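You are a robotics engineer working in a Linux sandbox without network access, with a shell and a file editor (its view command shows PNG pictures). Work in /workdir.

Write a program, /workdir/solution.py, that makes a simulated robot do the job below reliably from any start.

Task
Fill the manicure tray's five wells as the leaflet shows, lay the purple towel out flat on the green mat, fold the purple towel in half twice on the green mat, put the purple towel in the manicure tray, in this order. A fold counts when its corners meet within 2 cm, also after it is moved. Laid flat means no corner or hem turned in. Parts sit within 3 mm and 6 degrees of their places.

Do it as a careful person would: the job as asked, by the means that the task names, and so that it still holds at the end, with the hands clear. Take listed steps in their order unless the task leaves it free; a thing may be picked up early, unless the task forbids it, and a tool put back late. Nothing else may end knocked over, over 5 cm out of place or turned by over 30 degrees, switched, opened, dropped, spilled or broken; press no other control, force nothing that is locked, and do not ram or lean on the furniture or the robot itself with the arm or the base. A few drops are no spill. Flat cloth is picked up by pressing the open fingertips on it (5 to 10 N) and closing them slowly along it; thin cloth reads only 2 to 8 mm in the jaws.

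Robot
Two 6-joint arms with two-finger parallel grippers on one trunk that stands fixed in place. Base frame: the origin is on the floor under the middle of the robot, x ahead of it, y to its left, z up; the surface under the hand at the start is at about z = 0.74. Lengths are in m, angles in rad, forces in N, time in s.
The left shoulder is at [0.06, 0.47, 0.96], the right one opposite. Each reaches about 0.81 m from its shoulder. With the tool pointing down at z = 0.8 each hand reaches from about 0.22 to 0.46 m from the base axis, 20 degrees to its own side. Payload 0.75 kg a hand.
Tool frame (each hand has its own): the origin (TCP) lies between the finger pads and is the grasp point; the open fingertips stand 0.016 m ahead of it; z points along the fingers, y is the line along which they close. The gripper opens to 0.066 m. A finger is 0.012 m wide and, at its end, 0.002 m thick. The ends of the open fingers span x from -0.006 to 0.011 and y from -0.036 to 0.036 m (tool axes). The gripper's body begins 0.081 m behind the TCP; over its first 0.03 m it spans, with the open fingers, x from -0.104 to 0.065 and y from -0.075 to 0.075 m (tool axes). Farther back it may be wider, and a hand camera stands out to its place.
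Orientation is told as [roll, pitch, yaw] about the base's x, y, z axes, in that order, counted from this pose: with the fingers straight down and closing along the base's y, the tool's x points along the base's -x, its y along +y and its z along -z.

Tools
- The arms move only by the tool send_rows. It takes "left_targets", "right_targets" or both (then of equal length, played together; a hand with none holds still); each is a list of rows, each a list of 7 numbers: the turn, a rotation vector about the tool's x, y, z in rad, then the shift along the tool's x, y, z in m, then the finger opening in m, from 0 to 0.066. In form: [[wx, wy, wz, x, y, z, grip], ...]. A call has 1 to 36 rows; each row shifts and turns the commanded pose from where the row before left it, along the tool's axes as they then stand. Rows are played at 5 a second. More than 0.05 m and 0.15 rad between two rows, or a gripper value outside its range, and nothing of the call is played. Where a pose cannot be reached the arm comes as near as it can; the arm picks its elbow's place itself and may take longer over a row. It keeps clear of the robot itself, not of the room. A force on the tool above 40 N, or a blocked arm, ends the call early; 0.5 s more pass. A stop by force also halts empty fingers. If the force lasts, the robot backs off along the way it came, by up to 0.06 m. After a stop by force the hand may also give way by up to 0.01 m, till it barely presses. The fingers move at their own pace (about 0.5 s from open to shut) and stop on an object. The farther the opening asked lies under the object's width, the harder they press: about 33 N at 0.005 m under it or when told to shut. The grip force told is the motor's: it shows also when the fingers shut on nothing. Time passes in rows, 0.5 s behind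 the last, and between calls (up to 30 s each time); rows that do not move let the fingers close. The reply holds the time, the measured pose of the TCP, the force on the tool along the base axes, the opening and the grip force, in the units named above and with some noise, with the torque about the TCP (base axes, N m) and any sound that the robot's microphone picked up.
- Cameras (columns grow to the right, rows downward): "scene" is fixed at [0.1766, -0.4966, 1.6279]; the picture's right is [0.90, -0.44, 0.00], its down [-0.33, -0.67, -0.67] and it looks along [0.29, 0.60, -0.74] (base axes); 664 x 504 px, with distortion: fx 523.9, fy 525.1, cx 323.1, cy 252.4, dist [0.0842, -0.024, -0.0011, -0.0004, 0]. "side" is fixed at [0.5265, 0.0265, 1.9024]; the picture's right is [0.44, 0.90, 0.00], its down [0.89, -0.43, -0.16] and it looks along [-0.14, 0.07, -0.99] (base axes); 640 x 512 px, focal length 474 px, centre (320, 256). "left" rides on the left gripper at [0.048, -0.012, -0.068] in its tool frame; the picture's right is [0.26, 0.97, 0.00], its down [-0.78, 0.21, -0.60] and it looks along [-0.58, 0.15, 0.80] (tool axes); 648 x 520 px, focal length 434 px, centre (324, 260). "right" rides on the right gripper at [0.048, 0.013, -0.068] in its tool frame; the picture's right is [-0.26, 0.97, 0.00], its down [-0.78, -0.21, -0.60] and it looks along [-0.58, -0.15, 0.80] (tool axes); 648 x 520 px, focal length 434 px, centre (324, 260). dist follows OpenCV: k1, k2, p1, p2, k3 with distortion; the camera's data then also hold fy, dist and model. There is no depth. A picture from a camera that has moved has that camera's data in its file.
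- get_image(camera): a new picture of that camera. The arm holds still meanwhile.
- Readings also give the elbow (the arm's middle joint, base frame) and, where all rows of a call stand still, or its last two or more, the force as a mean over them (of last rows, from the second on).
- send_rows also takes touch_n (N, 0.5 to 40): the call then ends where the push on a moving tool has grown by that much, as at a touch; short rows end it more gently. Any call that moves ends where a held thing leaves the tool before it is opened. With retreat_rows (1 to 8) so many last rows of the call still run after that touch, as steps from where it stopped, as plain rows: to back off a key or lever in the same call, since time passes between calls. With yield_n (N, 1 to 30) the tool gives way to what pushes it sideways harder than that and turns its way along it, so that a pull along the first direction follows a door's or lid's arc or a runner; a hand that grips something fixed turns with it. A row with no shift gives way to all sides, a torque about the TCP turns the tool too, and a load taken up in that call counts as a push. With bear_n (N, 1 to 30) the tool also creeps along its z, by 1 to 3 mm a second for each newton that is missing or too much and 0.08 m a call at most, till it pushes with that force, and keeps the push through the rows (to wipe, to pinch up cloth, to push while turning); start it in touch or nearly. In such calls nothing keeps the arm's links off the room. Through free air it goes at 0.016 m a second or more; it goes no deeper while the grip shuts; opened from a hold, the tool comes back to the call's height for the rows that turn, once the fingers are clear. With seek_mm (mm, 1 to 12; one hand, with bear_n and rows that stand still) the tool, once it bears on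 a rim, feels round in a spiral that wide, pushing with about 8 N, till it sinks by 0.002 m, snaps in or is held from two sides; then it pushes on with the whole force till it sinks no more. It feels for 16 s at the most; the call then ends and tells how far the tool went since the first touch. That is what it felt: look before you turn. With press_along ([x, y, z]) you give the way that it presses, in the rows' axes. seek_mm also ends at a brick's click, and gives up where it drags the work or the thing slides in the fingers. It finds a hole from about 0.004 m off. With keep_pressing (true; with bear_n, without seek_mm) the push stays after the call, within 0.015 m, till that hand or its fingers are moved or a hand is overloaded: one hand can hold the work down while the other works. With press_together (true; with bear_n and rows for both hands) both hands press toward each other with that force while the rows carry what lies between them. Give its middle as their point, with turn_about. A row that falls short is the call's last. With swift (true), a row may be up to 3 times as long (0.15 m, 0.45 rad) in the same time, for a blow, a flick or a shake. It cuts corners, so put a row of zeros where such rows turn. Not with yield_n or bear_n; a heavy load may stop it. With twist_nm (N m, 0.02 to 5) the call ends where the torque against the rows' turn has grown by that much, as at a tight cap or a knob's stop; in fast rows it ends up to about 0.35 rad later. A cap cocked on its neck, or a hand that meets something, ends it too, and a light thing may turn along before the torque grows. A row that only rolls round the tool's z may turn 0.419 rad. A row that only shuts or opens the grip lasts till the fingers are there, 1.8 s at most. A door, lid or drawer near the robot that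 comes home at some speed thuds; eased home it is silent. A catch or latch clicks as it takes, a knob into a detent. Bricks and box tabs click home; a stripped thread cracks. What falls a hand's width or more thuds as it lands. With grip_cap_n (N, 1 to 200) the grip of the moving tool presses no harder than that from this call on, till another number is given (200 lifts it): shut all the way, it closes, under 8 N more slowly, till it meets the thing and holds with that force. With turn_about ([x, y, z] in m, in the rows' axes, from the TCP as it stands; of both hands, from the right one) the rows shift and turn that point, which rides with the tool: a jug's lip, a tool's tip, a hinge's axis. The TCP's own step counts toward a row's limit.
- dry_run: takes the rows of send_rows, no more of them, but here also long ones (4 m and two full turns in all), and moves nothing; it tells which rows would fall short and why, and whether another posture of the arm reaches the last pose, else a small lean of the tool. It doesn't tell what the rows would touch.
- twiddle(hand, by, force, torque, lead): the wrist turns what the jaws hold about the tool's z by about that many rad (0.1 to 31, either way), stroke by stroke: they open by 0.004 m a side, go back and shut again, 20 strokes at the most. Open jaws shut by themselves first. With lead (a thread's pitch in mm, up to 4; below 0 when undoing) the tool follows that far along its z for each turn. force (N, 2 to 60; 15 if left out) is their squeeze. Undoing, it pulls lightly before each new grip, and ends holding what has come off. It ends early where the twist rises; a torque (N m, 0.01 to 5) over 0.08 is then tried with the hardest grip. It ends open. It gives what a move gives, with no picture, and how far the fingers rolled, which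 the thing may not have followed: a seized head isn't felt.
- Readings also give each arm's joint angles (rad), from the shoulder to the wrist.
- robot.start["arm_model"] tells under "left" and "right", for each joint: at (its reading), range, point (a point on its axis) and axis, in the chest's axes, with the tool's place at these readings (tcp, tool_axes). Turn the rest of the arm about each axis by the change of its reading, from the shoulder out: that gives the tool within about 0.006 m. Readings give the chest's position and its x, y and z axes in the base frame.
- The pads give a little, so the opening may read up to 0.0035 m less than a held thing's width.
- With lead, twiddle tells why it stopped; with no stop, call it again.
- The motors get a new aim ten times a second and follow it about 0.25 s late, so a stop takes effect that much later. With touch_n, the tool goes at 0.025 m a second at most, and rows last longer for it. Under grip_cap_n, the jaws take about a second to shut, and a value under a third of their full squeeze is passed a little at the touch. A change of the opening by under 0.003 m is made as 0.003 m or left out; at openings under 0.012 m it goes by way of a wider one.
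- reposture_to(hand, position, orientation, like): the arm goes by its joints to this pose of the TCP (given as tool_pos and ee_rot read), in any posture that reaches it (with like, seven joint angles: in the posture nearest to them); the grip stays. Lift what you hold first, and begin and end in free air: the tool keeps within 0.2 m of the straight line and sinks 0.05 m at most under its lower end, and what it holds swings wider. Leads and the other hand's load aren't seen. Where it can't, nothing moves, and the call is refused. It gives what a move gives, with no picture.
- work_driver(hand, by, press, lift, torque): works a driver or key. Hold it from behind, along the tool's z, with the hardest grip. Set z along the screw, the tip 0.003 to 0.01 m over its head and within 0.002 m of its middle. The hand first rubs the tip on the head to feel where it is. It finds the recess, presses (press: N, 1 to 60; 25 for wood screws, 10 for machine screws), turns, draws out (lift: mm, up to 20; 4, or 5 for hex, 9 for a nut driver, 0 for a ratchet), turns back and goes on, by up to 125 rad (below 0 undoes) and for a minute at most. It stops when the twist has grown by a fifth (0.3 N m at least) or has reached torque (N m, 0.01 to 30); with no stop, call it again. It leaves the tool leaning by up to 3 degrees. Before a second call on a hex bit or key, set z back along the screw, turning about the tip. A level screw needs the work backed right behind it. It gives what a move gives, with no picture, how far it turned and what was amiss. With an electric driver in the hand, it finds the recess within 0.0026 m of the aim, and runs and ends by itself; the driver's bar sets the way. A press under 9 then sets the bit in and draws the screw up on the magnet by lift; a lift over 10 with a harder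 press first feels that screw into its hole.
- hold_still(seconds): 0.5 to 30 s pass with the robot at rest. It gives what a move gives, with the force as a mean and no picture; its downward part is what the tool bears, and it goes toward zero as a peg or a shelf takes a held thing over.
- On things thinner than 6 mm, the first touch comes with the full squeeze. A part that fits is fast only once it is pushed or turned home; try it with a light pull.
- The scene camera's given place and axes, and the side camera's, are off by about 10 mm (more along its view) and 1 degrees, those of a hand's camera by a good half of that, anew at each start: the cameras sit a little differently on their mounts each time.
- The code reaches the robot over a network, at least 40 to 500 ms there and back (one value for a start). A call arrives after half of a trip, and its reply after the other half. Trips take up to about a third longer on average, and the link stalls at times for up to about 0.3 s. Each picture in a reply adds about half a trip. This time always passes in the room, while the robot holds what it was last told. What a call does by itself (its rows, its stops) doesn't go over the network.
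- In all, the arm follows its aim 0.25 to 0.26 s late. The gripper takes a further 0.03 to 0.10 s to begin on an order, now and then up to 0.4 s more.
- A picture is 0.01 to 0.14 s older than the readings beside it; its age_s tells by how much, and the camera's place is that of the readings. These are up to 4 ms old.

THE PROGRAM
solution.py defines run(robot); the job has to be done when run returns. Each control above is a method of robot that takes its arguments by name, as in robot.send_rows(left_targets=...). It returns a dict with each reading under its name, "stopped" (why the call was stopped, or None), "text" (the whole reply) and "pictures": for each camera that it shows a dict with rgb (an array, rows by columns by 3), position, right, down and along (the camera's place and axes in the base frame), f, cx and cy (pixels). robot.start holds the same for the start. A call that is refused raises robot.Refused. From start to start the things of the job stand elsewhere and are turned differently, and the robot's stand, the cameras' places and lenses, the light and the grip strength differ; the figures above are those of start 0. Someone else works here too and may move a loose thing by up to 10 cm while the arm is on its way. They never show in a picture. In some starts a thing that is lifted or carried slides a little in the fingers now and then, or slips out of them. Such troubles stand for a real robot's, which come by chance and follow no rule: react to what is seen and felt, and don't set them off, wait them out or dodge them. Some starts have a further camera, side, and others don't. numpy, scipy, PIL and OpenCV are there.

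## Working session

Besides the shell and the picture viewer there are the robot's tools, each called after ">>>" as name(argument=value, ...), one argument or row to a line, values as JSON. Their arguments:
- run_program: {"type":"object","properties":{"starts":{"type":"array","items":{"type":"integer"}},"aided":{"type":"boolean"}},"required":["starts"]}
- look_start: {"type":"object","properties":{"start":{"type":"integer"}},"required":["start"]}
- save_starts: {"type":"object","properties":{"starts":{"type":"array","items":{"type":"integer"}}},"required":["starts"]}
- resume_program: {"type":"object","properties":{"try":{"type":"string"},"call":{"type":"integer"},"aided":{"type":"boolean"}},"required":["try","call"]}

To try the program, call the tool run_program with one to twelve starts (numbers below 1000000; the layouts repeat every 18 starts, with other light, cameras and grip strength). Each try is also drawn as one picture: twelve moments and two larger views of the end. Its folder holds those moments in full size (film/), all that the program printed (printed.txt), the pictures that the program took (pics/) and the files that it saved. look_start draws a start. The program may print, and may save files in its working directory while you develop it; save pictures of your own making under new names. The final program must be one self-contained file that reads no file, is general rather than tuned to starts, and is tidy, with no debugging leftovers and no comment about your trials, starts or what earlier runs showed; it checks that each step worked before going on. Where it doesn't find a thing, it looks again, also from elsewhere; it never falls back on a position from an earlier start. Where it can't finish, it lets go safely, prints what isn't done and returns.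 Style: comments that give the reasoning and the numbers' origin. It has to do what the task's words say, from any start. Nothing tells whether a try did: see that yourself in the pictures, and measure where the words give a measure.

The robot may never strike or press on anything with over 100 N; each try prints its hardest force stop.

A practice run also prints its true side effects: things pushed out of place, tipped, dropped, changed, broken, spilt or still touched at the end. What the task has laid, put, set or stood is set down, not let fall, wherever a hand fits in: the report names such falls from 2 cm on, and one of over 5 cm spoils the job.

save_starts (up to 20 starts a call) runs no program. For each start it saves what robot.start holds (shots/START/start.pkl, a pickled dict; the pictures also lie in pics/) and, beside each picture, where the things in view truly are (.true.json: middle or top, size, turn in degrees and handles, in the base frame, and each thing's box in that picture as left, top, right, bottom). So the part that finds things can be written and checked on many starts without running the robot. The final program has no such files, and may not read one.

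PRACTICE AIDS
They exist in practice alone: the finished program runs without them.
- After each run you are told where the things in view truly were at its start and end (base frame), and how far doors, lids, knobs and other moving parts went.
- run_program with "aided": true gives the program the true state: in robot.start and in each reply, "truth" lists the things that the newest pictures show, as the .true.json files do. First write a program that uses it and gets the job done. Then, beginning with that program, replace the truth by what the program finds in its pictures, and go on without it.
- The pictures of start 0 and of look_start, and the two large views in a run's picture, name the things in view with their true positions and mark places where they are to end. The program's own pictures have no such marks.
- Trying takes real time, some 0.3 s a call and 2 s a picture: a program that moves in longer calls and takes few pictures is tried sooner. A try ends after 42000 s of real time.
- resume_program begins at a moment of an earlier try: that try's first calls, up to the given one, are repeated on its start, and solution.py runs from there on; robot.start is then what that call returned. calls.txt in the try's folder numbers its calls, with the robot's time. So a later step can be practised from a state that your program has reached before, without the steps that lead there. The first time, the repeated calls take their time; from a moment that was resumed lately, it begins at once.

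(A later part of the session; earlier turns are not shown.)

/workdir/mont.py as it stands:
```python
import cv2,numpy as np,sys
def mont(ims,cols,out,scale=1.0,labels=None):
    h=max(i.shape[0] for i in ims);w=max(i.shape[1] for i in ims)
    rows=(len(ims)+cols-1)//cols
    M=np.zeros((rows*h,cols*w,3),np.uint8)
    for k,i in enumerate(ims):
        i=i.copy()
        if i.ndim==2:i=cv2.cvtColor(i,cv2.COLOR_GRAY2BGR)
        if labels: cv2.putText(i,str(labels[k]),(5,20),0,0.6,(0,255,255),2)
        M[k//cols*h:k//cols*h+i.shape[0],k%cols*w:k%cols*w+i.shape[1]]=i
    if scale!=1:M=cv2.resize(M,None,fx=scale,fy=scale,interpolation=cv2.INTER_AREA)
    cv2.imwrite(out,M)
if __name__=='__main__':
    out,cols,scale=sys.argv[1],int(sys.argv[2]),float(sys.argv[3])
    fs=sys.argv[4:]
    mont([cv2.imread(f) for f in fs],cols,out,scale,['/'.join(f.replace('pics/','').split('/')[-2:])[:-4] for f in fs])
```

```bash
cd /workdir && cat src/g_filling.py
```

```text
# ======================================================================================
# Step 1: filling the wells
# ======================================================================================

# The grasps that are weighed: from which side of the part the hand comes, and how far it leans
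# from the part's axis. The strong leans reach far wells and stand a fallen part up again.
BEARINGS = np.arange(24) * np.pi / 12
LEANS = np.array([0.0, 0.2, 0.4, 0.55, 0.7, 0.82, -0.2, -0.4, -0.55, -0.7, -0.82, -0.97])
PAD = np.array([FINGER_MIDDLE, 0.0, 0.008])   # the point of the tool that goes on the part's axis
APPROACH = 0.065                              # the last stretch to a grasp runs along the fingers
PART_GRIP = 22                                # N; firm, and yet kind to thin plastic and foam
SURE = 0.5                                    # credit above which a fit is believed; empty ground gets under 0.4


def grasp_on(part, bearing, lean):
    """A tool pose in the part's frame."""
    R = tool_axes(bearing, lean, bearing)
    return Pose(UP * (part.grip_z - PAD[2]) - R @ PAD, R)


class Filling:
    """Brings the five parts into their wells, by way of the mat where one grasp will not do."""

    def __init__(self, bench):
        self.bench, self.rig = bench, bench.rig
        self.label_known = set()

    def well(self, part):
        return self.bench.tray @ part.well

    def run(self, views):
        self.find_parts(views, PARTS)
        waiting = list(PARTS)
        while waiting:
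            part = self.next_of(waiting)
            self.seat(part)
            waiting.remove(part)

    def next_of(self, waiting):
        """The next part in the leaflet's order, unless it would bar the hand's way to another one's well."""
        places, ease = self.bench.places, {}
        for part in waiting:
            self.bench.places = {**places, part: self.well(part)}
            ease[part] = min([max(self.ratings(side, other, self.well(other)).max() for side in SHOULDER)
                              for other in waiting if other is not part], default=np.inf)
            self.bench.places = places
            if ease[part] > 0.5:
                break
        return max(ease, key=ease.get)

    def seat(self, part):
        """Move a part, in as many goes as it takes, until it is seen in its well."""
        for _ in range(14):
            try:
                side = next(iter(self.bench.loads), None)
                if side is None:
                    if self.seated(part, self.locate(part)):
                        return
                    side = self.pick(part)
                self.put(side, part)
            except Setback as setback:
                print(f"{part.name}: {setback}")
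                self.recover()
        raise Failure(f"the {part.name} could not be put in its well")

    def seated(self, part, pose):
        # The task allows 3 mm and 6 degrees; the well itself holds a part closer than that.
        off = self.well(part).inv() @ pose
        return norm(off.p[:2]) < 0.003 and off.p[2] < 0.003 and off.R[2, 2] > np.cos(0.1)

    def recover(self):
        for side in SHOULDER:
            if side in self.bench.loads and not self.holds(side):
                part, held = self.bench.loads.pop(side)
                self.bench.places[part] = Pose(self.bench.ground((self.rig.tool(side) @ held).p), np.eye(3))
                self.label_known.discard(part)
            rise = 0.025 if side in self.bench.loads else max(0.0, TRAVEL_Z - self.rig.aim[side].p[2])
            self.rig.move(side, self.rig.aim[side].shifted(UP * rise), 0.02)
            self.rig.refresh_command(side)
            if side not in self.bench.loads:
                self.rig.set_jaws({side: [OPEN]})

    def holds(self, side):
        return self.rig.width(side) > 0.006

    # ---- finding ----

    def find_parts(self, views, parts):
        self.bench.find_heap(views)
        spots = self.bench.ground(Grid(*WORK_AREA, 0.005).xy.reshape(-1, 2))
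        local = self.bench.mat.inner(spots)
        spots = spots[(local[:, 0] > TABLE_FRONT - 0.02) & (local[:, 1] < WALL_Y) & (local[:, 1] > OTHER_KIT[1][1])]
        for part in parts:
            well = self.well(part)
            pose, credit = fit_part(best_views(views, well.outer(part.middle), 4), part, [well], loose_modes(0.001))
            if credit < 0.7:
                pose, credit = max((pose, credit), search_part(views, part, spots), key=lambda fit: fit[1])
            self.bench.places.pop(part, None)
            self.label_known.discard(part)
            if credit > 0.35:
                self.bench.places[part] = pose

    def nearer_arm(self, point):
        return min(SHOULDER, key=lambda side: norm(point - SHOULDER[side]))

    def close_view(self, point, offsets, distance=0.2):
        """A picture of a point from near by, turned from the arm's own direction by one of the offsets."""
        side = self.nearer_arm(point)
        for farther in (0.0, 0.04, 0.09, 0.16):
            for offset in offsets:
                tool = self.bench.viewpoint(side, point, heading(outward(side, point)) + offset, distance + farther,
                                            lean=0.35 * np.cos(offset))
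                if tool:
                    self.make_way(side, tool)
                    self.bench.travel({side: tool}, self.bench.low_height(side, tool), rest=1)
                    return [self.rig.look(side)]
        return []

    def make_way(self, side, tool):
        other = OTHER[side]
        if self.bench.apart(side, tool) < 0.15 or MIRROR[other] * self.rig.aim[other].p[1] > -0.2:
            self.bench.travel({other: self.bench.hub(other)})

    def locate(self, part):
        """The part's pose from close up. If it is not where it was, the whole bench is searched."""
        for search in range(3):
            if search or part not in self.bench.places:
                self.find_parts(self.bench.sweep(), PARTS if search < 2 else [part])
            guess = self.bench.places.get(part)
            if guess is None:
                continue
            middle = guess.outer(UP * part.height / 2)
            views = self.close_view(middle, (0.8, 0.4, 0.0)) + self.close_view(middle, (-0.8, -0.4, 1.4))
            if not self.bench.register(views) and not search:
                continue
            pose, credit = fit_resting(views, part, guess, 0.003)
            tilted, tilted_credit = fit_part(views, part, [pose], loose_modes(0.003, 0.1, 0.15))
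            if tilted_credit > credit + 0.15 and tilted.R[2, 2] < np.cos(0.08):
                pose, credit = tilted, tilted_credit
            if credit > SURE:
                if part.label and upright(pose) and not self.seated(part, pose):
                    pose = self.turn_to_label(views, part, pose)
                self.bench.places[part] = pose
                return pose
        raise Setback("it is nowhere to be seen")

    def turn_to_label(self, views, part, pose):
        """The pose with its x axis on the label; looks from more sides until an edge of that shows."""
        middle = pose.outer(UP * part.height / 2)
        angle, doubt = read_label(views, part, pose)
        for offsets in ((2.3, 2.0, 1.7), (-2.3, -2.0, -1.7)):
            if doubt < 0.06:
                break
            views = views + self.close_view(middle, offsets)
            angle, doubt = read_label(views, part, pose)
        if doubt < 0.06 or part not in self.label_known:
            pose = Pose(pose.p, pose.R @ turn_z(angle))
        if doubt < 0.06:
            self.label_known.add(part)
        return pose

    # ---- planning ----

    def rate(self, side, part, pose, grasp):
        """How good a grasp is with the part at a pose; minus infinity if it cannot be had."""
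        tool = pose @ grasp
        before = tool.ahead(-APPROACH)
        if abs(tool.R[2, 1]) > 0.2 or tool.R[2, 2] > -0.5:   # jaws must close level, and come from above
            return -np.inf
        if not all(reachable(side, stop, 0.02) for stop in (tool, before, tool.shifted(UP * 0.08))):
            return -np.inf
        if not self.bench.allows(side, tool):
            return -np.inf
        stops = (tool, tool.ahead(-0.02), tool.shifted(UP * 0.025), before)
        body = self.bench.gap(np.vstack([arm_points(side, stop) for stop in stops[::3]]), [part])
        jaws = self.bench.gap(np.vstack([stop.outer(jaw_points(part.grip_width + 0.01)) for stop in stops]),
                              [part, "tray"], ground=False)
        squeeze = max(0.004 - body, 0.001 - jaws, 0.0)   # the shapes are drawn a few millimetres too large
        if squeeze > 0.005:
            return -np.inf
        q = joints_for(side, tool)
        lean = np.arccos(-tool.R[2, 2].clip(-1, 1))
        return (min(body / 0.02, 1) + 1.5 * min(jaws / 0.012, 1) - 0.6 * lean ** 2 - 0.03 * q[5] ** 2 - 0.1 * q[3] ** 2
                + 0.3 * reachable(side, tool, 0.045) - 400 * squeeze)

    def ratings(self, side, part, pose):
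        """`rate` for all bearings (rows) and leans (columns)."""
        table = np.full((len(BEARINGS), len(LEANS)), -np.inf)
        if norm(pose.p - SHOULDER[side]) < 0.8:
            for i in range(0, len(BEARINGS), len(BEARINGS) // 4 if part.square else 1):
                table[i] = [self.rate(side, part, pose, grasp_on(part, BEARINGS[i], lean)) for lean in LEANS]
        return table

    def stages(self, part):
        """Free spots on the mat, where both arms reach, for setting a part down in between."""
        mat = self.bench.mat
        spots = [at_height(xy, MAT_Z) for xy in Grid((0.34, -0.04), (0.52, 0.21), 0.04).xy.reshape(-1, 2)]
        spots = [spot for spot in spots if np.all(np.abs(mat.inner(spot))[:2] < LANDMARKS["mat"][:2] / 2 - 0.035)]
        spots.sort(key=lambda spot: norm(spot[:2] - [0.38, 0.1])
                   - 4 * min(0.07, self.bench.gap(spot + 0.03 * at_height(circle(8), 1), [part], ground=False)))
        return [Pose(spot, np.eye(3)) for spot in spots[:1] + spots[2:8:5]]

    def plan(self, part, now):
        """Given each arm's ratings of the grasps as things are: (side, index of the grasp, where to put it)."""
        def best_move(tables, pose, there, spins):
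            """The best (worth, side, index, goal) with the part turned at `pose` by one of the spins."""
            moves = [(-np.inf,)]
            for side in tables:
                for spin in spins:
                    total = tables[side] + np.roll(there[side], -spin, axis=0)
                    moves.append((total.max(), side, np.unravel_index(total.argmax(), total.shape),
                                  Pose(pose.p, pose.R @ turn_z(BEARINGS[spin]))))
            return max(moves, key=lambda move: move[0])

        count = len(BEARINGS)
        well = self.well(part)
        at_well = {side: self.ratings(side, part, well) for side in SHOULDER}
        easiest = max(table.max() for table in at_well.values())
        if easiest == -np.inf:
            raise Failure(f"no hand gets to the well of the {part.name}")
        alike = range(0, count, count if part.label else count // 4 if part.square else 1)
        best = best_move(now, well, at_well, alike)
        for stage in self.stages(part):
            if best[0] > max(table.max() for table in now.values()) + easiest - 1.0:
                break
            at_stage = {side: self.ratings(side, part, stage) for side in SHOULDER}
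            for spin in range(count):
                first = best_move(now, stage, at_stage, [spin])
                onward = best_move({side: np.roll(at_stage[side], -spin, axis=0) for side in SHOULDER},
                                   well, at_well, alike)[0]
                # A stage adds two ratings of 2.8 at best, and the handling counts against it. One
                # from which the well is not to be had yet is still better than none.
                best = max(best, (first[0] + max(onward, -10) - 6.3, *first[1:]), key=lambda move: move[0])
        if best[0] == -np.inf:
            raise Setback("no way to take hold of it was found")
        return best[1:]

    def opening_at(self, part, tool):
        """The widest opening that leaves the fingers clear of the neighbours."""
        for opening in np.linspace(OPEN, part.grip_width + 0.008, 7):
            jaws = np.vstack([tool.ahead(-back).outer(jaw_points(opening)) for back in (0, 0.015, 0.03)])
            if self.bench.gap(jaws, [part, "tray"], ground=False) > min(0.008, (opening - part.grip_width) / 2):
                break
        return opening

    # ---- handling ----

    def pick(self, part):
        bench, rig = self.bench, self.rig
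        pose = bench.places[part]
        side, (i, j), _ = self.plan(part, {side: self.ratings(side, part, pose) for side in SHOULDER})
        tool = pose @ grasp_on(part, BEARINGS[i], LEANS[j])
        start = tool.ahead(-APPROACH - max(0.0, part.height - part.grip_z - 0.01)).shifted(UP * 0.015)
        self.make_way(side, tool)
        bench.travel({side: start}, bench.low_height(side, start))
        # Someone may have moved the part meanwhile, so look before and after going down round it.
        rig.creep({side: start.blend(tool, 0.3)}, [1.0])
        self.expect(side, part, pose)
        rig.set_jaws({side: [self.opening_at(part, tool)]})
        rig.creep({side: tool}, [0.45, 0.8, 1.0])
        self.expect(side, part, pose)
        rig.set_jaws({side: [0.0]}, grip_cap_n=PART_GRIP)
        # The jaws centre the part between them and square it up.
        held = rig.tool(side).inv() @ bench.places.pop(part)
        bench.loads[side] = (part, held.shifted([0, -held.outer(UP * part.grip_z)[1], 0]))
        if not self.holds(side):
            raise Setback("the jaws closed on nothing")
        rig.trim[side][5] = max(rig.trim[side][5], 0.0) + 0.008   # friction now works the other way
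        rig.move(side, tool.shifted(UP * 0.03), 0.015)
        return side

    def expect(self, side, part, pose):
        seen, credit = fit_part([self.rig.look(side)], part, [pose], loose_modes(0.002, 0.03))
        if credit < 0.4 or norm(seen.p - pose.p) > 0.006:
            raise Setback("it is no longer where it was")

    def watch_post(self, side, tool, point):
        """Where the other hand sees a held part from, as nearly across the holding hand's view as it can."""
        other = OTHER[side]
        bearing = heading(outward(other, point))
        for distance in np.arange(0.24, 0.8, 0.04):
            post = self.bench.viewpoint(other, point, bearing, distance, lean=0.4, other=tool)
            if post:
                return post
        return self.bench.hub(other, bearing)

    def measure_hold(self, side, looseness=1.0):
        """See with both hand cameras how the part sits in the jaws. Returns its pose."""
        if not self.holds(side):
            raise Setback("it slipped out of the fingers")
        part, held = self.bench.loads[side]
        views = [self.rig.look(camera) for camera in SHOULDER]
        if not self.bench.register(views) and norm(self.rig.aim[side].p - self.bench.tray.p) < 0.25:
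            self.rig.move(side, self.rig.aim[side].shifted(UP * 0.03))
            self.find_parts(self.bench.sweep(), [other for other in PARTS if other is not part])
            raise Setback("the tray is no longer where it was")
        tool = self.rig.tool(side)
        guess = tool @ held
        x, y, z = tool.R.T
        pivot = guess.p - tool.outer(PAD)
        # It can slide and swing in the plane of the jaws, and hardly otherwise.
        modes = [np.r_[0, 0, 0, shift] for shift in (0.004 * looseness * x, 0.001 * y, 0.004 * looseness * z)]
        modes += [np.r_[swing, np.cross(swing, pivot)] for swing in (0.012 * x, 0.08 * looseness * y, 0.012 * z)]
        if not part.square:   # a turn about its own axis does not show
            modes = [mode - np.r_[guess.R[:, 2] * (mode[:3] @ guess.R[:, 2]), 0, 0, 0] for mode in modes]
        pose, credit = fit_part(views, part, [guess], modes)
        if credit < SURE:
            guesses = [guess.nudged(swing * modes[4] / looseness).shifted(-UP * drop)
                       for swing in (0, -2.5, 2.5, -5, 5) for drop in (0.0, 0.008, 0.016)]
            pose, credit = fit_part(views, part, guesses, modes)
        if credit > 0.4:
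            self.bench.loads[side] = (part, tool.inv() @ pose)
        return tool @ self.bench.loads[side][1]

    def put(self, side, part):
        """Carry the held part to its well, or to a stage on the way, and set it down there."""
        bench, rig = self.bench, self.rig

        def above(height):
            return (self.well(part) @ within if in_well else goal).shifted(UP * height) @ bench.loads[side][1].inv()

        likeness = np.array([[np.trace(grasp_on(part, bearing, lean).R @ bench.loads[side][1].R) for lean in LEANS]
                             for bearing in BEARINGS])
        goal = self.plan(part, {side: np.where(likeness == likeness.max(), 0.0, -np.inf)})[2]
        within = self.well(part).inv() @ goal
        in_well = norm(within.p) < 1e-3
        brim = TRAY_TOP - TRAY_FLOOR if in_well else 0.0
        start = above(brim + 0.06)
        self.make_way(side, start)
        bench.travel({side: start}, bench.low_height(side, start), step=0.025)
        bench.travel({OTHER[side]: self.watch_post(side, above(brim + 0.02), goal.p + UP * 0.04)})
        rig.creep({side: above(brim + 0.028)}, [0.7, 1.0])
        self.measure_hold(side)
        if in_well:
            rig.creep({side: above(brim + 0.014)}, [0.5, 1.0])
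            self.measure_hold(side, 0.4)
        rig.creep({side: above(brim + 0.003)}, [0.5, 1.0], 0.01)
        if in_well:
            rig.move(side, above(brim - 0.008), 0.004)
            if rig.miss(side)[5] < -0.005:
                raise Setback("it came down on the brim of its well")
        # The joints are soft: a command 4 mm too deep sets the part down with a few newtons.
        rig.move(side, above(-0.004), 0.004, rest=1)
        pose = self.measure_hold(side) if in_well else rig.tool(side) @ bench.loads[side][1]
        if in_well and (pose.p - goal.p)[2] > 0.006:
            raise Setback("it did not go down into its well")
        self.release(side, Pose(at_height(pose.p, goal.p[2]), turn_z(heading(pose.R[:, 0]))))

    def release(self, side, pose):
        part, _ = self.bench.loads.pop(side)
        self.bench.places[part] = pose
        tool = self.rig.aim[side]
        self.rig.set_jaws({side: [part.grip_width + 0.004, self.opening_at(part, tool)]})
        self.rig.trim[side][5] += 0.008
        self.rig.move(side, tool.ahead(-APPROACH - max(0.0, part.height - part.grip_z - 0.01)), 0.012)
        self.rig.move(side, self.rig.aim[side].shifted(UP * 0.03), grips={side: OPEN})
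```

```bash
cd /workdir && cat exp/dbg.py; cat show.py; cat mk.sh; cat dev.py; cat exp/e4.py; ls runs; cat runs/007_start9/notes.txt | head -80
```

```text
# ---- development only ----
import pickle, time, traceback
np.set_printoptions(precision=1, suppress=True, linewidth=200)
LOG=[]; TRUTH={}; T0=time.time()
def T_up(r):
    for t in r.get('truth') or []: TRUTH[t['name']+('T' if 'top' in t else '')]=t
class Spy:
    def __init__(s,robot): s._r=robot; s.start=robot.start; s.Refused=robot.Refused; s.n=0; s.t=0; T_up(robot.start)
    def __getattr__(s,name):
        def f(**kw):
            s.n+=1; r=getattr(s._r,name)(**kw); T_up(r); s.t=r.get('t',s.t)
            if name=='get_image': s.pic=r['pictures'][kw['camera']]
            ex={k:r[k] for k in r if k not in s.start and 'allow' not in k and 'mean' not in k and k not in('taken','truth')}
            if ex or r['stopped']: note('!!',name,r['stopped'],ex)
            return r
        return f
SPY=None
import builtins
NOTES=[]
def note(*a): NOTES.append(' '.join(map(str,(f'[{SPY.n} {SPY.t:.0f}s v{len(LOG)}]',)+a)))
def print(*a,**k): note('##',*a)
_look=Rig.look
def look(self,camera,picture=None):
    v=_look(self,camera,picture); p=dict(picture or SPY.pic)
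    p['rgb']=cv2.imencode('.webp',p['rgb'],[cv2.IMWRITE_WEBP_QUALITY,101])[1]
    v.idx=len(LOG); e=dict(n=SPY.n,cam=camera,pic=p,truth=dict(TRUTH),x=self.cal.x.copy(),slot=self.cal.slot,tools={k:(self.tool(k).p,self.tool(k).R,self.width(k)) for k in SHOULDER})
    LOG.append(e); v.entry=e; LIVE.append(v)
    while len(LIVE)>40: freeze(LIVE.pop(0))
    return v
LIVE=[]
def freeze(v): v.entry.update(pose=(v.pose.p,v.pose.R),gains=v.gains,hidden=np.packbits(v.hidden),joints=v.joints)
Rig.look=look
def dump():
    for v in LIVE: freeze(v)
    pickle.dump(LOG,open('log.pkl','wb'))
def spied(f):
    def run(robot):
        global SPY
        SPY=Spy(robot)
        try: f(SPY)
        except Exception: note(traceback.format_exc()[-900:]);builtins.print(traceback.format_exc()[-200:])
        dump(); note('end real',round(time.time()-T0));open('notes.txt','w').write('\n'.join(NOTES)+'\n');builtins.print(NOTES[-1])
    return run
NM=dict(zip(PARTS,['remover bottle','nail buffer block','cuticle cream jar','red polish bottle','pink polish bottle']))
def true_pose(b,part):
    if NM[part] not in TRUTH: return None
    W=b.mat@Pose(at_height(TRUTH['green matT']['top'],.74),np.eye(3)).inv();t=TRUTH[NM[part]]
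    return W@Pose(t['centre'],turn_z(np.radians(t['yaw']-90))),t['tilt']
def vs_truth(b,part,pose):
    t=true_pose(b,part)
    if t is None: return ''
    return 'err',(pose.outer(UP*part.height/2)-t[0].p)*1000,'yaw %.0f'%np.degrees(wrap(heading(pose.R[:,0])-heading(t[0].R[:,0]),np.pi/2 if part.square else 2*np.pi)),'tilt %.0f/%s'%(np.degrees(np.arccos(min(1,pose.R[2,2]))),t[1])
def hook(cls,name,after=None,before=None):
    f=getattr(cls,name)
    def g(self,*a,**k):
        if before: before(self,*a)
        r=f(self,*a,**k)
        if after: after(self,r,*a)
        return r
    setattr(cls,name,g)
_fp=fit_part;LAST=[0]
def fit_part(views,part,guesses,modes):
    pose,c=_fp(views,part,guesses,modes);LAST[0]=round(float(c),2)
    for v in views: v.entry['fit']=(PARTS.index(part),pose.p,pose.R,c,guesses[0].p,guesses[0].R,np.array(modes))
    return pose,c
hook(Filling,'locate',lambda s,r,p:note('locate',p.name,r.p*1000,LAST,*vs_truth(s.bench,p,r)))
hook(Filling,'plan',lambda s,r,p,n:note('plan',r[0],'lean',LEANS[r[1][1]],r[2].p*1000))
hook(Filling,'expect',lambda s,r,k,*a:note('expect',LAST,'miss',s.rig.miss(k)*1000))
hook(Filling,'measure_hold',lambda s,r,k,*a:note('hold',LAST,'w %.1f'%(s.rig.width(k)*1000),s.bench.loads[k][1].p*1000,'miss',s.rig.miss(k)*1000,*vs_truth(s.bench,s.bench.loads[k][0],r)))
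hook(Filling,'release',before=lambda s,k,p:note('release miss',s.rig.miss(k)*1000,'tray',s.rig.cal.x[s.rig.cal.slot['tray']]*1000))
hook(Bench,'sweep',before=lambda s:note('sweep'))
def _mv(s,r,paths,step=0.03,*a):
    if step<=0.01 and VERB: note('   miss',*[s.miss(k)*1000 for k in paths])
VERB=[1]
hook(Rig,'follow',_mv)
def _tr(s,r,views):
    W=s.mat@Pose(at_height(TRUTH['green matT']['top'],.74),np.eye(3)).inv() if TRUTH else None
    for v in views: v.entry['x']=s.cal.x.copy()
    if W and VERB:
        t=W.inv()@s.tray;tt=TRUTH['manicure tray'];note('   reg',r,'tray err',(t.p-tt['centre'])[:2]*1000,'%.1f'%(np.degrees(heading(t.R[:,0]))-tt['yaw']),tt['centre'])
hook(Bench,'register',_tr)
"""show.py run cols scale idx... : logged views with overlays"""
import sys,os
from dev import *
G={};exec(lib(),G);globals().update({k:v for k,v in G.items() if k[:2]!='__'})
def draw(v):
    e=v.e;im=v.bgr.copy()
    fr={k:Pose(at_height(e['x'][e['slot'][k]],.74),turn_z(e['x'][e['slot'][k]][2])) for k in LANDMARKS}
    if os.environ.get('T'):
        mark_landmark(v,'tray',fr['tray'],.12)
        if 'tray' in v.marks: dots(im,v.project(v.pose.outer(v.marks['tray'])),(0,0,255),1)
        P=np.vstack([fr['tray'].outer(rect(np.zeros(3),LANDMARKS['tray'],0,.022,60))]+[fr['tray'].outer(at_height(p.well.p[:2]+(circle(4)*1.414 if p.square else circle(24))*(p.radius+.002),.022)) for p in PARTS])
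        dots(im,v.project(P),(255,255,0),1)
    if 'fit' in e:
        p=PARTS[e['fit'][0]];P=Pose(*e['fit'][1:3]);dots(im,v.project(P.outer(rim(v,p,P)[0])),(0,255,255),1)
    for pts,col in e.get('pts',[]): dots(im,v.project(np.array(pts)),col,3 if len(pts)<10 else 1)
    if os.environ.get('C') and 'purple towel' in e['truth']:
        for k,q in enumerate(v.project(np.array(e['truth']['purple towel']['own_corners']))):
            dots(im,q,(0,255,0),2);cv2.putText(im,str(k),tuple(np.clip(q+4,-99,999).astype(int).tolist()),0,.6,(0,255,0),2)
    return im
if __name__=='__main__':
    if os.path.exists('v/m.png'): os.remove('v/m.png')
    ims=[];lab=[]
    for a in sys.argv[3:]:
        if '_' in a: V=views_of(a.replace('_','_start'),G);r=a;continue
        for i in (range(*map(int,a.split(':'))) if ':' in a else [int(a)]):
            ims.append(draw(V[i]));lab.append(f'{r} {i} {V.log[i]["cam"]}')
    mont(ims,int(sys.argv[1]),'v/m.png',float(sys.argv[2]),lab)
#!/bin/sh
cd /workdir; cat src/*.py exp/dbg.py exp/$1.py > solution.py; python3 -c "exec(open('solution.py').read())"; date
import json,pickle,cv2,numpy as np
from mont import mont
def load(s):
    st=pickle.load(open(f'shots/{s}/start.pkl','rb'))
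    seen={}
    for c in st['pictures']:
        for t in json.load(open(f'shots/{s}/pics/000_{c}.true.json'))['things']:
            seen[t['name']+('T' if 'top' in t else '')]=t
    return st,seen
def loadpic(path):
    p=json.load(open(path[:-4]+'.json')); p={k:(np.array(v) if isinstance(v,list) else v) for k,v in p.items()}
    p['rgb']=cv2.imread(path)[:,:,::-1].copy(); return p
def proj(p,P):
    R=np.array([p['right'],p['down'],p['along']]); X=(np.array(P)-p['position'])@R.T
    x=X[:,:2]/X[:,2:]
    if 'dist' in p:
        k1,k2,p1,p2,k3=p['dist']; r2=(x**2).sum(1,keepdims=True)
        x=x*(1+k1*r2+k2*r2**2)
    return x*[p['f'],p.get('fy',p['f'])]+[p['cx'],p['cy']],X[:,2]
def rect(c,size,yaw,z,n=40):
    a=np.radians(yaw);R=np.array([[np.cos(a),-np.sin(a)],[np.sin(a),np.cos(a)]])
    C=np.array([[1,1],[1,-1],[-1,-1],[-1,1],[1,1]])*np.array(size[:2])/2@R.T+c[:2]
    P=np.vstack([np.linspace(C[i],C[i+1],n) for i in range(4)])
    return np.c_[P,np.full(len(P),z)]
import glob,os
def lib():
    return ''.join(open(f).read() for f in sorted(glob.glob('/workdir/src/*.py')))
def views_of(run,G):
    L=pickle.load(open(f'/workdir/runs/{run}/log.pkl','rb'))
    class A:
        log=L
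        def __len__(s):return len(L)
        def __getitem__(s,i):
            e=L[i];p=dict(e['pic']);p['rgb']=cv2.imdecode(p['rgb'],1)
            v=G['View'](e['cam'],p,e['gains']);v.pose=G['Pose'](*e['pose']);v.hidden=np.unpackbits(e['hidden'])[:v.shape[0]*v.shape[1]].reshape(v.shape)>0
            v.joints=e["joints"];x=e["x"][e["slot"]["tray"]];v.tray=G["Pose"]([x[0],x[1],.74],G["turn_z"](x[2]));v.e=e;v.bgr=p['rgb'][:,:,::-1].copy();v.idx=i;return v
    return A()
def dots(im,P,c=(0,0,255),r=1):
    for q in np.reshape(P,(-1,2)): cv2.circle(im,tuple(np.clip(np.round(q),-1e4,1e4).astype(int).tolist()),r,c,-1)
    return im
@spied
def run(robot):
    rig=Rig(robot);b=Bench(rig);vs=b.survey()
    Filling(b).run(vs)
    b.travel({k:b.hub(k) for k in SHOULDER})
002_start0
003_start1
003_start2
003_start4
003_start6
004_start0
005_start15
005_start3
005_start9
006_start0
006_start3
006_start9
007_start0
007_start3
007_start9
[35 59s v28]    reg True tray err [1.2 1.3] 0.5 [0.643, 0.477, 0.751]
[35 59s v28] locate remover bottle [326.4 359.6 738.8] [0.94] err [-0.  -0.5 -0.7] yaw -2 tilt 0/0
[35 59s v28] plan left lean -0.4 [543.6 585.2 748. ]
[38 67s v29] expect [1.0] miss [ 5.1  9.4 -3.1 -3.1  1.1 -4.5]
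[43 72s v30] expect [0.9] miss [ 0.   0.1 -4.2 -1.1 -0.1  0.5]
[45 75s v30] plan left lean -0.4 [543.6 585.2 748. ]
[51 87s v32]    reg True tray err [0.5 1.8] 0.6 [0.643, 0.477, 0.751]
[51 87s v32] hold [1.0] w 33.8 [-20.    0.1  60.4] miss [ 3.6 -1.3  6.3  0.3  0.5  0.5] err [-0.   1.7 -0.2] yaw -1 tilt 1/1
[55 90s v34]    reg True tray err [0.4 2. ] 0.6 [0.643, 0.477, 0.751]
[55 90s v34] hold [1.0] w 33.8 [-20.   -0.3  60.5] miss [ 2.3 -0.8  1.9 -0.7  0.5 -0.4] err [-0.1  1.5 -0.2] yaw -2 tilt 0/0
[56 92s v34]    miss [-4.   2.8  0.1 -0.5  0.1 -0.1]
[57 93s v34]    miss [-3.6 -0.4  1.6 -0.3 -0.1 -0.6]
[58 94s v34]    miss [-1.6 -0.9  1.9  0.  -0.3  0.5]
[59 96s v34]    miss [-3.7  1.4  1.3  0.2 -0.7 -3.6]
[61 96s v36]    reg True tray err [0.5 2.1] 0.6 [0.643, 0.477, 0.751]
[61 96s v36] hold [1.0] w 33.8 [-19.9  -0.6  60.4] miss [-3.9  1.3  0.9  0.1 -0.9 -3.6] err [-0.7  2.3 -0.7] yaw -1 tilt 0/0
[61 96s v36] release miss [-3.9  1.3  0.9  0.1 -0.9 -3.6] tray [ 640.2  481.1 1552. ]
[69 115s v38]    reg True tray err [1.2 2.6] 0.5 [0.643, 0.477, 0.751]
[69 115s v38] locate remover bottle [542.1 585.5 748.6] [0.98] err [-0.7  1.   1.1] yaw -1 tilt 0/0
[73 123s v40]    reg True tray err [0.9 1.7] 0.5 [0.643, 0.477, 0.751]
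[73 123s v40] locate cream jar [424.4 438.7 740.9] [0.71] err [0.7 1.  0.9] yaw 96 tilt 0/0
[73 123s v40] plan left lean -0.4 [645.7 583.8 748. ]
[76 130s v41] expect [0.5] miss [13.2  7.4 -3.1 -3.7  2.  -2.5]
[81 134s v42] expect [0.5] miss [ 0.8 -1.6 -0.5 -0.3  0.2  0. ]
[83 138s v42] plan left lean -0.4 [645.7 583.8 748. ]
[89 149s v44]    reg True tray err [0.3 2.1] 0.5 [0.643, 0.477, 0.751]
[89 149s v44] hold [0.62] w 43.7 [-8.7 -0.5 36.4] miss [4.4 3.6 2.1 0.3 0.8 1.1] err [0.4 2.  1.7] yaw 95 tilt 1/1
[93 152s v46]    reg True tray err [0.3 2.2] 0.5 [0.643, 0.477, 0.751]
[93 152s v46] hold [0.63] w 43.7 [-8.8 -0.1 36.3] miss [-4.6  3.3 -5.   0.1 -3.   0. ] err [-0.3  1.8  1.1] yaw 96 tilt 1/1
[94 154s v46]    miss [-6.1 -7.1  0.4  1.  -0.9  1.2]
[95 155s v46]    miss [ 2.2 -4.6 -0.9  0.7  1.2 -0.5]
[96 156s v46]    miss [-2.1 15.3  4.5 -3.   1.  -5.1]
[96 156s v46] ## cream jar: it came down on the brim of its well
[99 160s v46] plan left lean -0.4 [645.2 584.3 748. ]
[106 173s v48]    reg True tray err [-0.   1.5] 0.2 [0.644, 0.478, 0.751]
[106 173s v48] hold [0.61] w 43.7 [-8.6 -0.2 36.2] miss [ 6.1 -8.2 -3.6  0.9  1.1 -0.8] err [-0.6  1.2  0.9] yaw 96 tilt 1/0
[110 176s v50]    reg True tray err [0.1 1.6] 0.2 [0.644, 0.478, 0.751]
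[110 176s v50] hold [0.63] w 43.7 [-9.2 -0.1 36.7] miss [-2.2 -2.4 -0.5  0.7 -1.   0.3] err [-0.2  1.9  1. ] yaw 95 tilt 0/0
[111 178s v50]    miss [-4.4 -1.4 -1.4  0.5 -0.1  0.2]
[112 179s v50]    miss [-6.3 -3.   2.5  0.7  0.2  1.4]
[113 180s v50]    miss [ 0.7  7.9  0.9 -1.6  1.2 -4.7]
[114 182s v50]    miss [-0.6  6.2  1.9 -1.5  0.4 -4.3]
[116 182s v52]    reg True tray err [-0.1  1.9] -0.0 [0.645, 0.478, 0.751]
[116 182s v52] hold [0.57] w 43.7 [-8.8 -0.3 36.2] miss [-0.5  6.2  2.  -1.5  0.4 -4.3] err [0.3 2.2 1. ] yaw 96 tilt 0/0
[116 182s v52] release miss [-0.5  6.2  2.  -1.5  0.4 -4.3] tray [ 641.4  482.1 1542.3]
[124 202s v54]    reg True tray err [0.5 1.9] -0.2 [0.645, 0.478, 0.751]
[124 202s v54] locate cream jar [649.1 584.4 749.6] [0.79] err [0.4 2.2 1.6] yaw 96 tilt 0/0
[128 210s v56]    reg True tray err [0.8 2.7] -0.3 [0.645, 0.478, 0.751]
[128 210s v56] locate nail buffer [ 462.6 -227.1  740. ] [0.99] err [-0.6 -1.  -0.1] yaw 1 tilt 0/0
[128 210s v56] plan right lean 0.55 [380.  80. 743.]
[131 216s v57] expect [1.0] miss [-9.2 -9.7  0.4  2.9  0.  -1.2]
[136 221s v58] expect [1.0] miss [2.4 3.6 0.2 0.6 0.  0.5]
[138 224s v58] plan right lean 0.55 [380.  80. 743.]
[144 234s v60]    reg True tray err [0.9 2.8] -0.3 [0.645, 0.478, 0.751]
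[144 234s v60] hold [0.98] w 24.2 [37.3  0.6 63.8] miss [-4.   6.7 -3.8  0.5 -0.5 -0.4] err [-0.2 -0.5 -0.2] yaw 1 tilt 1/0
[145 237s v60]    miss [-0.3 -4.8 -1.7  0.9  1.   0.6]
[146 238s v60]    miss [ 10.2 -13.9   5.7   0.6   2.9   3.7]
[147 239s v60]    miss [-4.   2.8 -2.1 -1.5 -0.2 -3. ]
[147 239s v60] release miss [-4.   2.8 -2.1 -1.5 -0.2 -3. ] tray [ 641.9  482.8 1538.6]
[155 254s v62]    reg True tray err [0.9 2.9] -0.3 [0.645, 0.478, 0.751]
[155 254s v62] locate nail buffer [382.4  81.  742. ] [0.98] err [-0.4 -0.4 -1.1] yaw 1 tilt 0/0
[155 254s v62] plan left lean -0.4 [596.1 587.7 748. ]
[158 259s v63] expect [0.99] miss [ 0.6  8.6 -5.5 -2.   1.1 -5.3]
[163 264s v64] expect [0.95] miss [-0.7 -4.2  0.2 -0.   1.1 -0.2]
[165 267s v64] plan left lean -0.4 [596.1 587.7 748. ]
[171 280s v66]    reg True tray err [0.7 1.6] -0.2 [0.645, 0.478, 0.751]
[171 280s v66] hold [0.93] w 24.2 [-23.1  -0.9  70.1] miss [10.6  1.2  0.2  0.9  0.6  2.1] err [ 0.8  1.8 -0.5] yaw -0 tilt 1/1
[175 283s v68]    reg True tray err [0.6 1.6] -0.2 [0.645, 0.478, 0.751]
[175 283s v68] hold [0.98] w 24.2 [-22.9  -0.9  69.6] miss [-3.7 -4.7  2.8 -0.3  0.6 -0. ] err [ 0.8  1.9 -0.5] yaw 1 tilt 0/1
[176 285s v68]    miss [-1.7  0.   3.1 -0.4  1.   0.4]
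[177 286s v68]    miss [ 1.3  4.9  4.3 -0.3  1.2 -0.2]
[178 287s v68]    miss [ 0.7  7.4  0.9 -0.5  0.5 -4.5]
[179 289s v68]    miss [ -9.4   7.9   5.8  -2.4  -0.3 -15.3]
[181 289s v70]    reg True tray err [1.  1.6] -0.3 [0.645, 0.478, 0.751]
[181 289s v70] hold [0.88] w 24.4 [-21.9  -2.3  69. ] miss [ -9.4   7.8   5.8  -2.4  -0.3 -15.3] err [ 1.5  1.3 11.2] yaw -0 tilt 1/2
[181 289s v70] ## nail buffer: it did not go down into its well
[184 293s v70] plan left lean -0.4 [596.3 586.4 748. ]
[191 306s v72]    reg True tray err [1.4 1.3] -0.3 [0.641, 0.478, 0.751]
[191 306s v72] hold [0.88] w 24.2 [-22.7  -0.7  68.5] miss [ 2.8  4.1  7.4 -0.   0.8 -2.4] err [0.2 2.  0.5] yaw 0 tilt 1/2
[195 309s v74]    reg True tray err [0.1 1.1] -0.1 [0.641, 0.478, 0.751]
```

```bash
cd /workdir && rm -f v/m.png; python3 show.py 2 1 007_9 80 81 84 85
```

```text
(no output)
```

View /workdir/v/m.png

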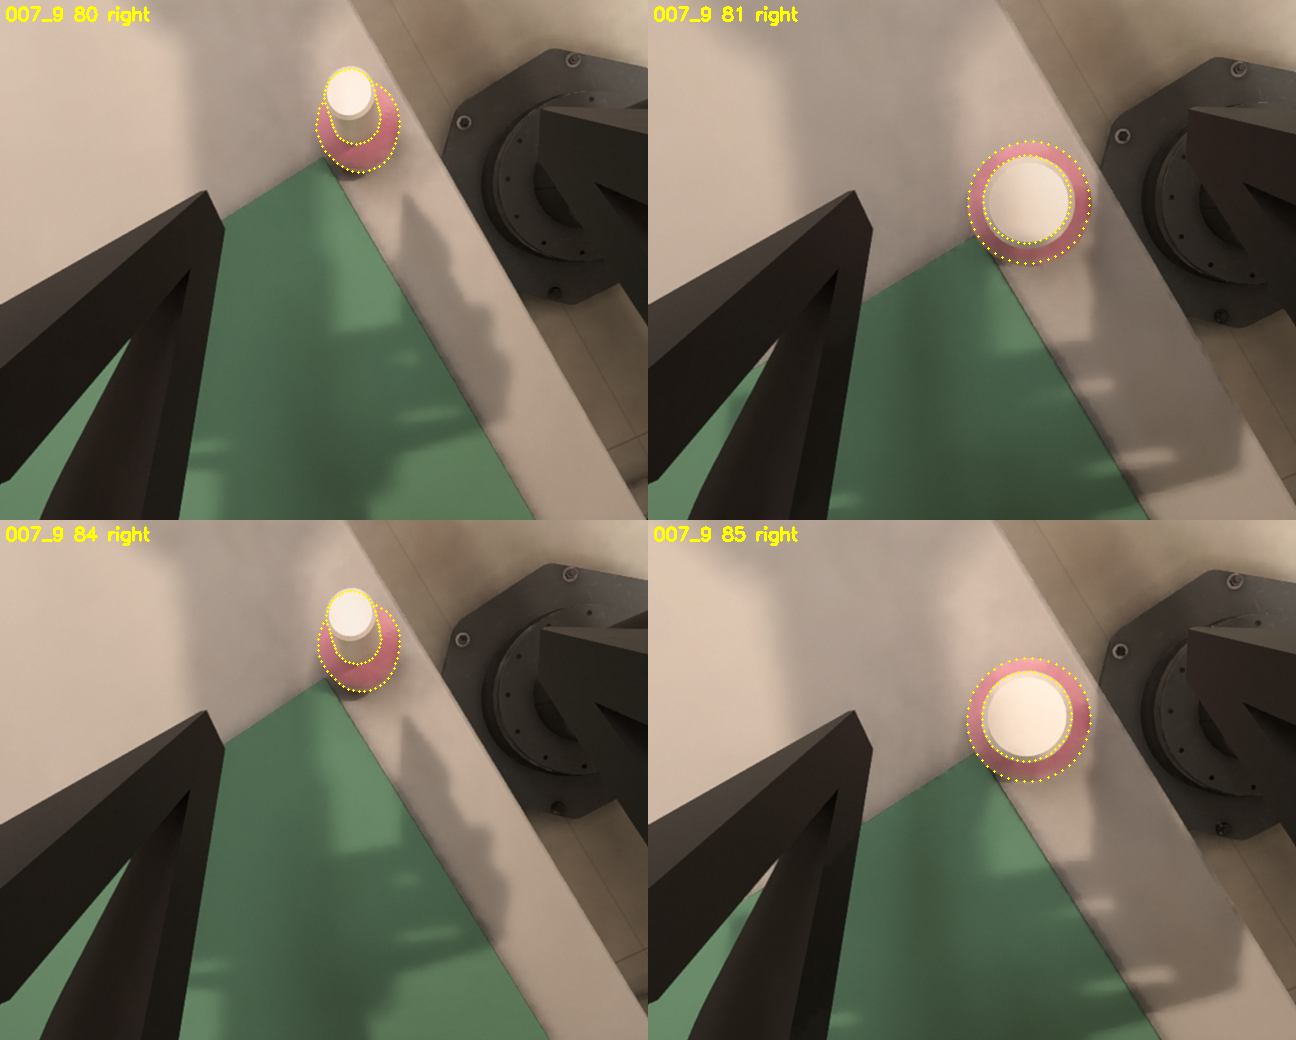

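```bash
cd /workdir && sed -n 20,75p runs/007_start3/notes.txt | cut -c1-190; grep -n "##" runs/007_start3/notes.txt; tail -12 runs/007_start3/notes.txt | cut -c1-190
```

```text
[78 130s v38] hold [0.89] w 33.8 [42.4  0.8 54.4] miss [  5.7 -10.3   0.7   1.9   0.3   5.9] err [ 1.8  1.3 -1.7] yaw -2 tilt 0/1
[82 132s v40]    reg True tray err [0.9 1.6] -0.1 [0.649, 0.455, 0.751]
[82 132s v40] hold [0.88] w 33.8 [42.2 -0.  54.8] miss [-3.3 -1.9 -1.   1.4  0.1  0.2] err [ 1.8  1.3 -1. ] yaw -2 tilt 0/1
[83 135s v40]    miss [-2.5 -0.7 -0.8  0.7  1.3  0.6]
[84 136s v40]    miss [-1.7  5.7  0.1 -0.6  1.8 -2. ]
[85 137s v40]    miss [ 3.8 -3.2  1.  -0.8  1.2 -0.1]
[86 139s v40]    miss [ 3.2 -1.3  0.2 -1.5  1.1 -2. ]
[88 139s v42]    reg True tray err [0.6 1.5] 0.0 [0.649, 0.455, 0.751]
[88 139s v42] hold [0.96] w 33.8 [44.2  0.5 52.7] miss [ 3.1 -0.   0.6 -2.   1.2 -2.9] err [ 1.7  1.1 -1.2] yaw -2 tilt 2/0
[88 139s v42] release miss [ 3.1 -0.   0.6 -2.   1.2 -2.9] tray [649.7 451.   -5.8]
[96 153s v44]    reg True tray err [0.7 0.9] 0.1 [0.649, 0.455, 0.751]
[96 153s v44] locate remover bottle [753.4 548.9 748.3] [0.99] err [0.6 1.2 0.8] yaw -2 tilt 0/0
[100 161s v46]    reg True tray err [1.1 1.8] 0.0 [0.649, 0.455, 0.751]
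[100 161s v46] locate nail buffer [ 443.1 -221.3  739.5] [1.0] err [ 0.5 -0.2 -0.6] yaw 1 tilt 0/0
[100 161s v46] plan right lean 0.4 [420.   0. 743.]
[103 166s v47] expect [1.0] miss [-9.9  1.7 -0.9  0.4 -0.3 -2.8]
[108 171s v48] expect [1.0] miss [-2.4 -3.8  9.2  0.5 -0.7 -0.2]
[110 175s v48] plan right lean 0.4 [420.   0. 743.]
[116 185s v50]    reg True tray err [1.4 2. ] -0.0 [0.649, 0.455, 0.751]
[116 185s v50] hold [1.0] w 24.0 [31.8  1.5 67.1] miss [-5.8  5.2 -0.5 -1.  -0.2 -1.5] err [ 0.8 -0.5  0.7] yaw 0 tilt 0/1
[117 187s v50]    miss [10.2 -6.7  0.1  1.5  1.8  3.5]
[118 188s v50]    miss [-2.8  7.2 -2.7 -0.6 -0.9 -2. ]
[119 190s v50]    miss [-7.9  0.   6.  -1.5 -0.4 -4.3]
[119 190s v50] release miss [-7.9  0.   6.  -1.5 -0.4 -4.3] tray [650.3 451.4  -6.8]
[127 204s v52]    reg True tray err [1.4 1.9] -0.0 [0.649, 0.455, 0.751]
[127 204s v52] locate nail buffer [421.9   1.8 742.1] [0.99] err [ 1.1 -0.2 -1. ] yaw 0 tilt 0/0
[127 204s v52] plan left lean 0.82 [753.5 499.7 748. ]
[130 210s v53] expect [1.0] miss [-4.5  2.2 -2.   0.  -3.1 -2.4]
[135 214s v54] expect [0.99] miss [-0.1 -2.3  3.4  0.   0.4  1.4]
[137 218s v54] plan left lean 0.82 [753.5 499.7 748. ]
[143 230s v56]    reg True tray err [1.4 1.6] -0.1 [0.649, 0.455, 0.751]
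[143 230s v56] hold [0.94] w 24.0 [52.   0.5 53.6] miss [ 9.   3.5 -3.6 -0.5 -0.5 -0.6] err [0.9 1.2 0.5] yaw 1 tilt 2/1
[147 234s v58]    reg True tray err [1.4 1.6] -0.1 [0.649, 0.455, 0.751]
[147 234s v58] hold [0.93] w 24.0 [52.1  0.5 53.1] miss [ 2.1  0.9 -3.   0.3  0.4  0.8] err [-0.   1.   0.3] yaw 1 tilt 0/0
[148 236s v58]    miss [-1.5 -6.5  0.8  0.7  0.8  0.6]
[149 236s v58]    miss [-1.5 -8.4 -1.7  0.7  0.8 -1.3]
[150 238s v58]    miss [-6.2 13.3  0.1 -2.5  0.5 -5.9]
[150 238s v58] ## nail buffer: it came down on the brim of its well
[153 241s v58] plan left lean 0.82 [753.5 499.2 748. ]
[160 252s v60]    reg True tray err [1.4 1.5] -0.1 [0.649, 0.455, 0.751]
[160 252s v60] hold [0.86] w 24.0 [52.1  0.4 53.7] miss [ 7.8  0.   3.5 -0.4  1.6 -2. ] err [ 0.1  0.6 -0.4] yaw 2 tilt 1/1
[164 255s v62]    reg True tray err [1.4 1.5] -0.1 [0.649, 0.455, 0.751]
[164 255s v62] hold [0.99] w 24.0 [52.6  0.3 53.1] miss [-3.8 -9.4  0.4  2.3 -0.7  5.1] err [-0.6  0.1 -0.2] yaw 1 tilt 1/1
[165 257s v62]    miss [ 0.5 -0.9 -4.5  0.3 -0.4 -0.9]
[166 258s v62]    miss [-2.4 -2.4 -1.1 -0.2 -0.2 -0.1]
[167 259s v62]    miss [ 4.1 10.   5.  -1.9  1.8 -5.5]
[167 259s v62] ## nail buffer: it came down on the brim of its well
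[170 262s v62] plan left lean 0.82 [753.5 499.1 748. ]
[177 274s v64]    reg True tray err [1.3 1.5] -0.1 [0.649, 0.455, 0.751]
[177 274s v64] hold [0.89] w 24.0 [53.5  0.3 53.7] miss [ 7.9  4.4 -3.7 -1.2  1.  -2.3] err [0.3 1.1 0.2] yaw 2 tilt 1/1
[181 277s v66]    reg True tray err [1.2 1.5] -0.1 [0.649, 0.455, 0.751]
[181 277s v66] hold [0.97] w 24.0 [52.2  0.2 52.9] miss [-0.4 -4.3 -1.   0.7 -0.3  2.1] err [-0.   0.5  0.2] yaw 2 tilt 0/1
[182 279s v66]    miss [-1.6 -5.6 -4.8  0.2 -0.3 -0.6]
[183 280s v66]    miss [-0.1  8.2  0.4 -1.   0.9 -1.9]
[184 281s v66]    miss [-1.  16.4  0.9 -2.2  0.6 -5.8]
[184 281s v66] ## nail buffer: it came down on the brim of its well
57:[150 238s v58] ## nail buffer: it came down on the brim of its well
66:[167 259s v62] ## nail buffer: it came down on the brim of its well
75:[184 281s v66] ## nail buffer: it came down on the brim of its well
84:[201 303s v70] ## nail buffer: it came down on the brim of its well
93:[218 325s v74] ## nail buffer: it came down on the brim of its well
102:[235 347s v78] ## nail buffer: it came down on the brim of its well
111:[252 369s v82] ## nail buffer: it came down on the brim of its well
120:[269 390s v86] ## nail buffer: it came down on the brim of its well
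129:[286 412s v90] ## nail buffer: it came down on the brim of its well
138:[303 436s v94] ## nail buffer: it came down on the brim of its well
159:[347 504s v104] ## nail buffer: it came down on the brim of its well
         ~^^^^^
  File "solution.py", line 1796, in run
    Filling(b).run(vs)
    ~~~~~~~~~~~~~~^^^^
  File "solution.py", line 1390, in run
    self.seat(part)
    ~~~~~~~~~^^^^^^
  File "solution.py", line 1418, in seat
    raise Failure(f"the {part.name} could not be put in its well")
<run_path>.Failure: the nail buffer could not be put in its well

[370 535s v110] end real 668
```

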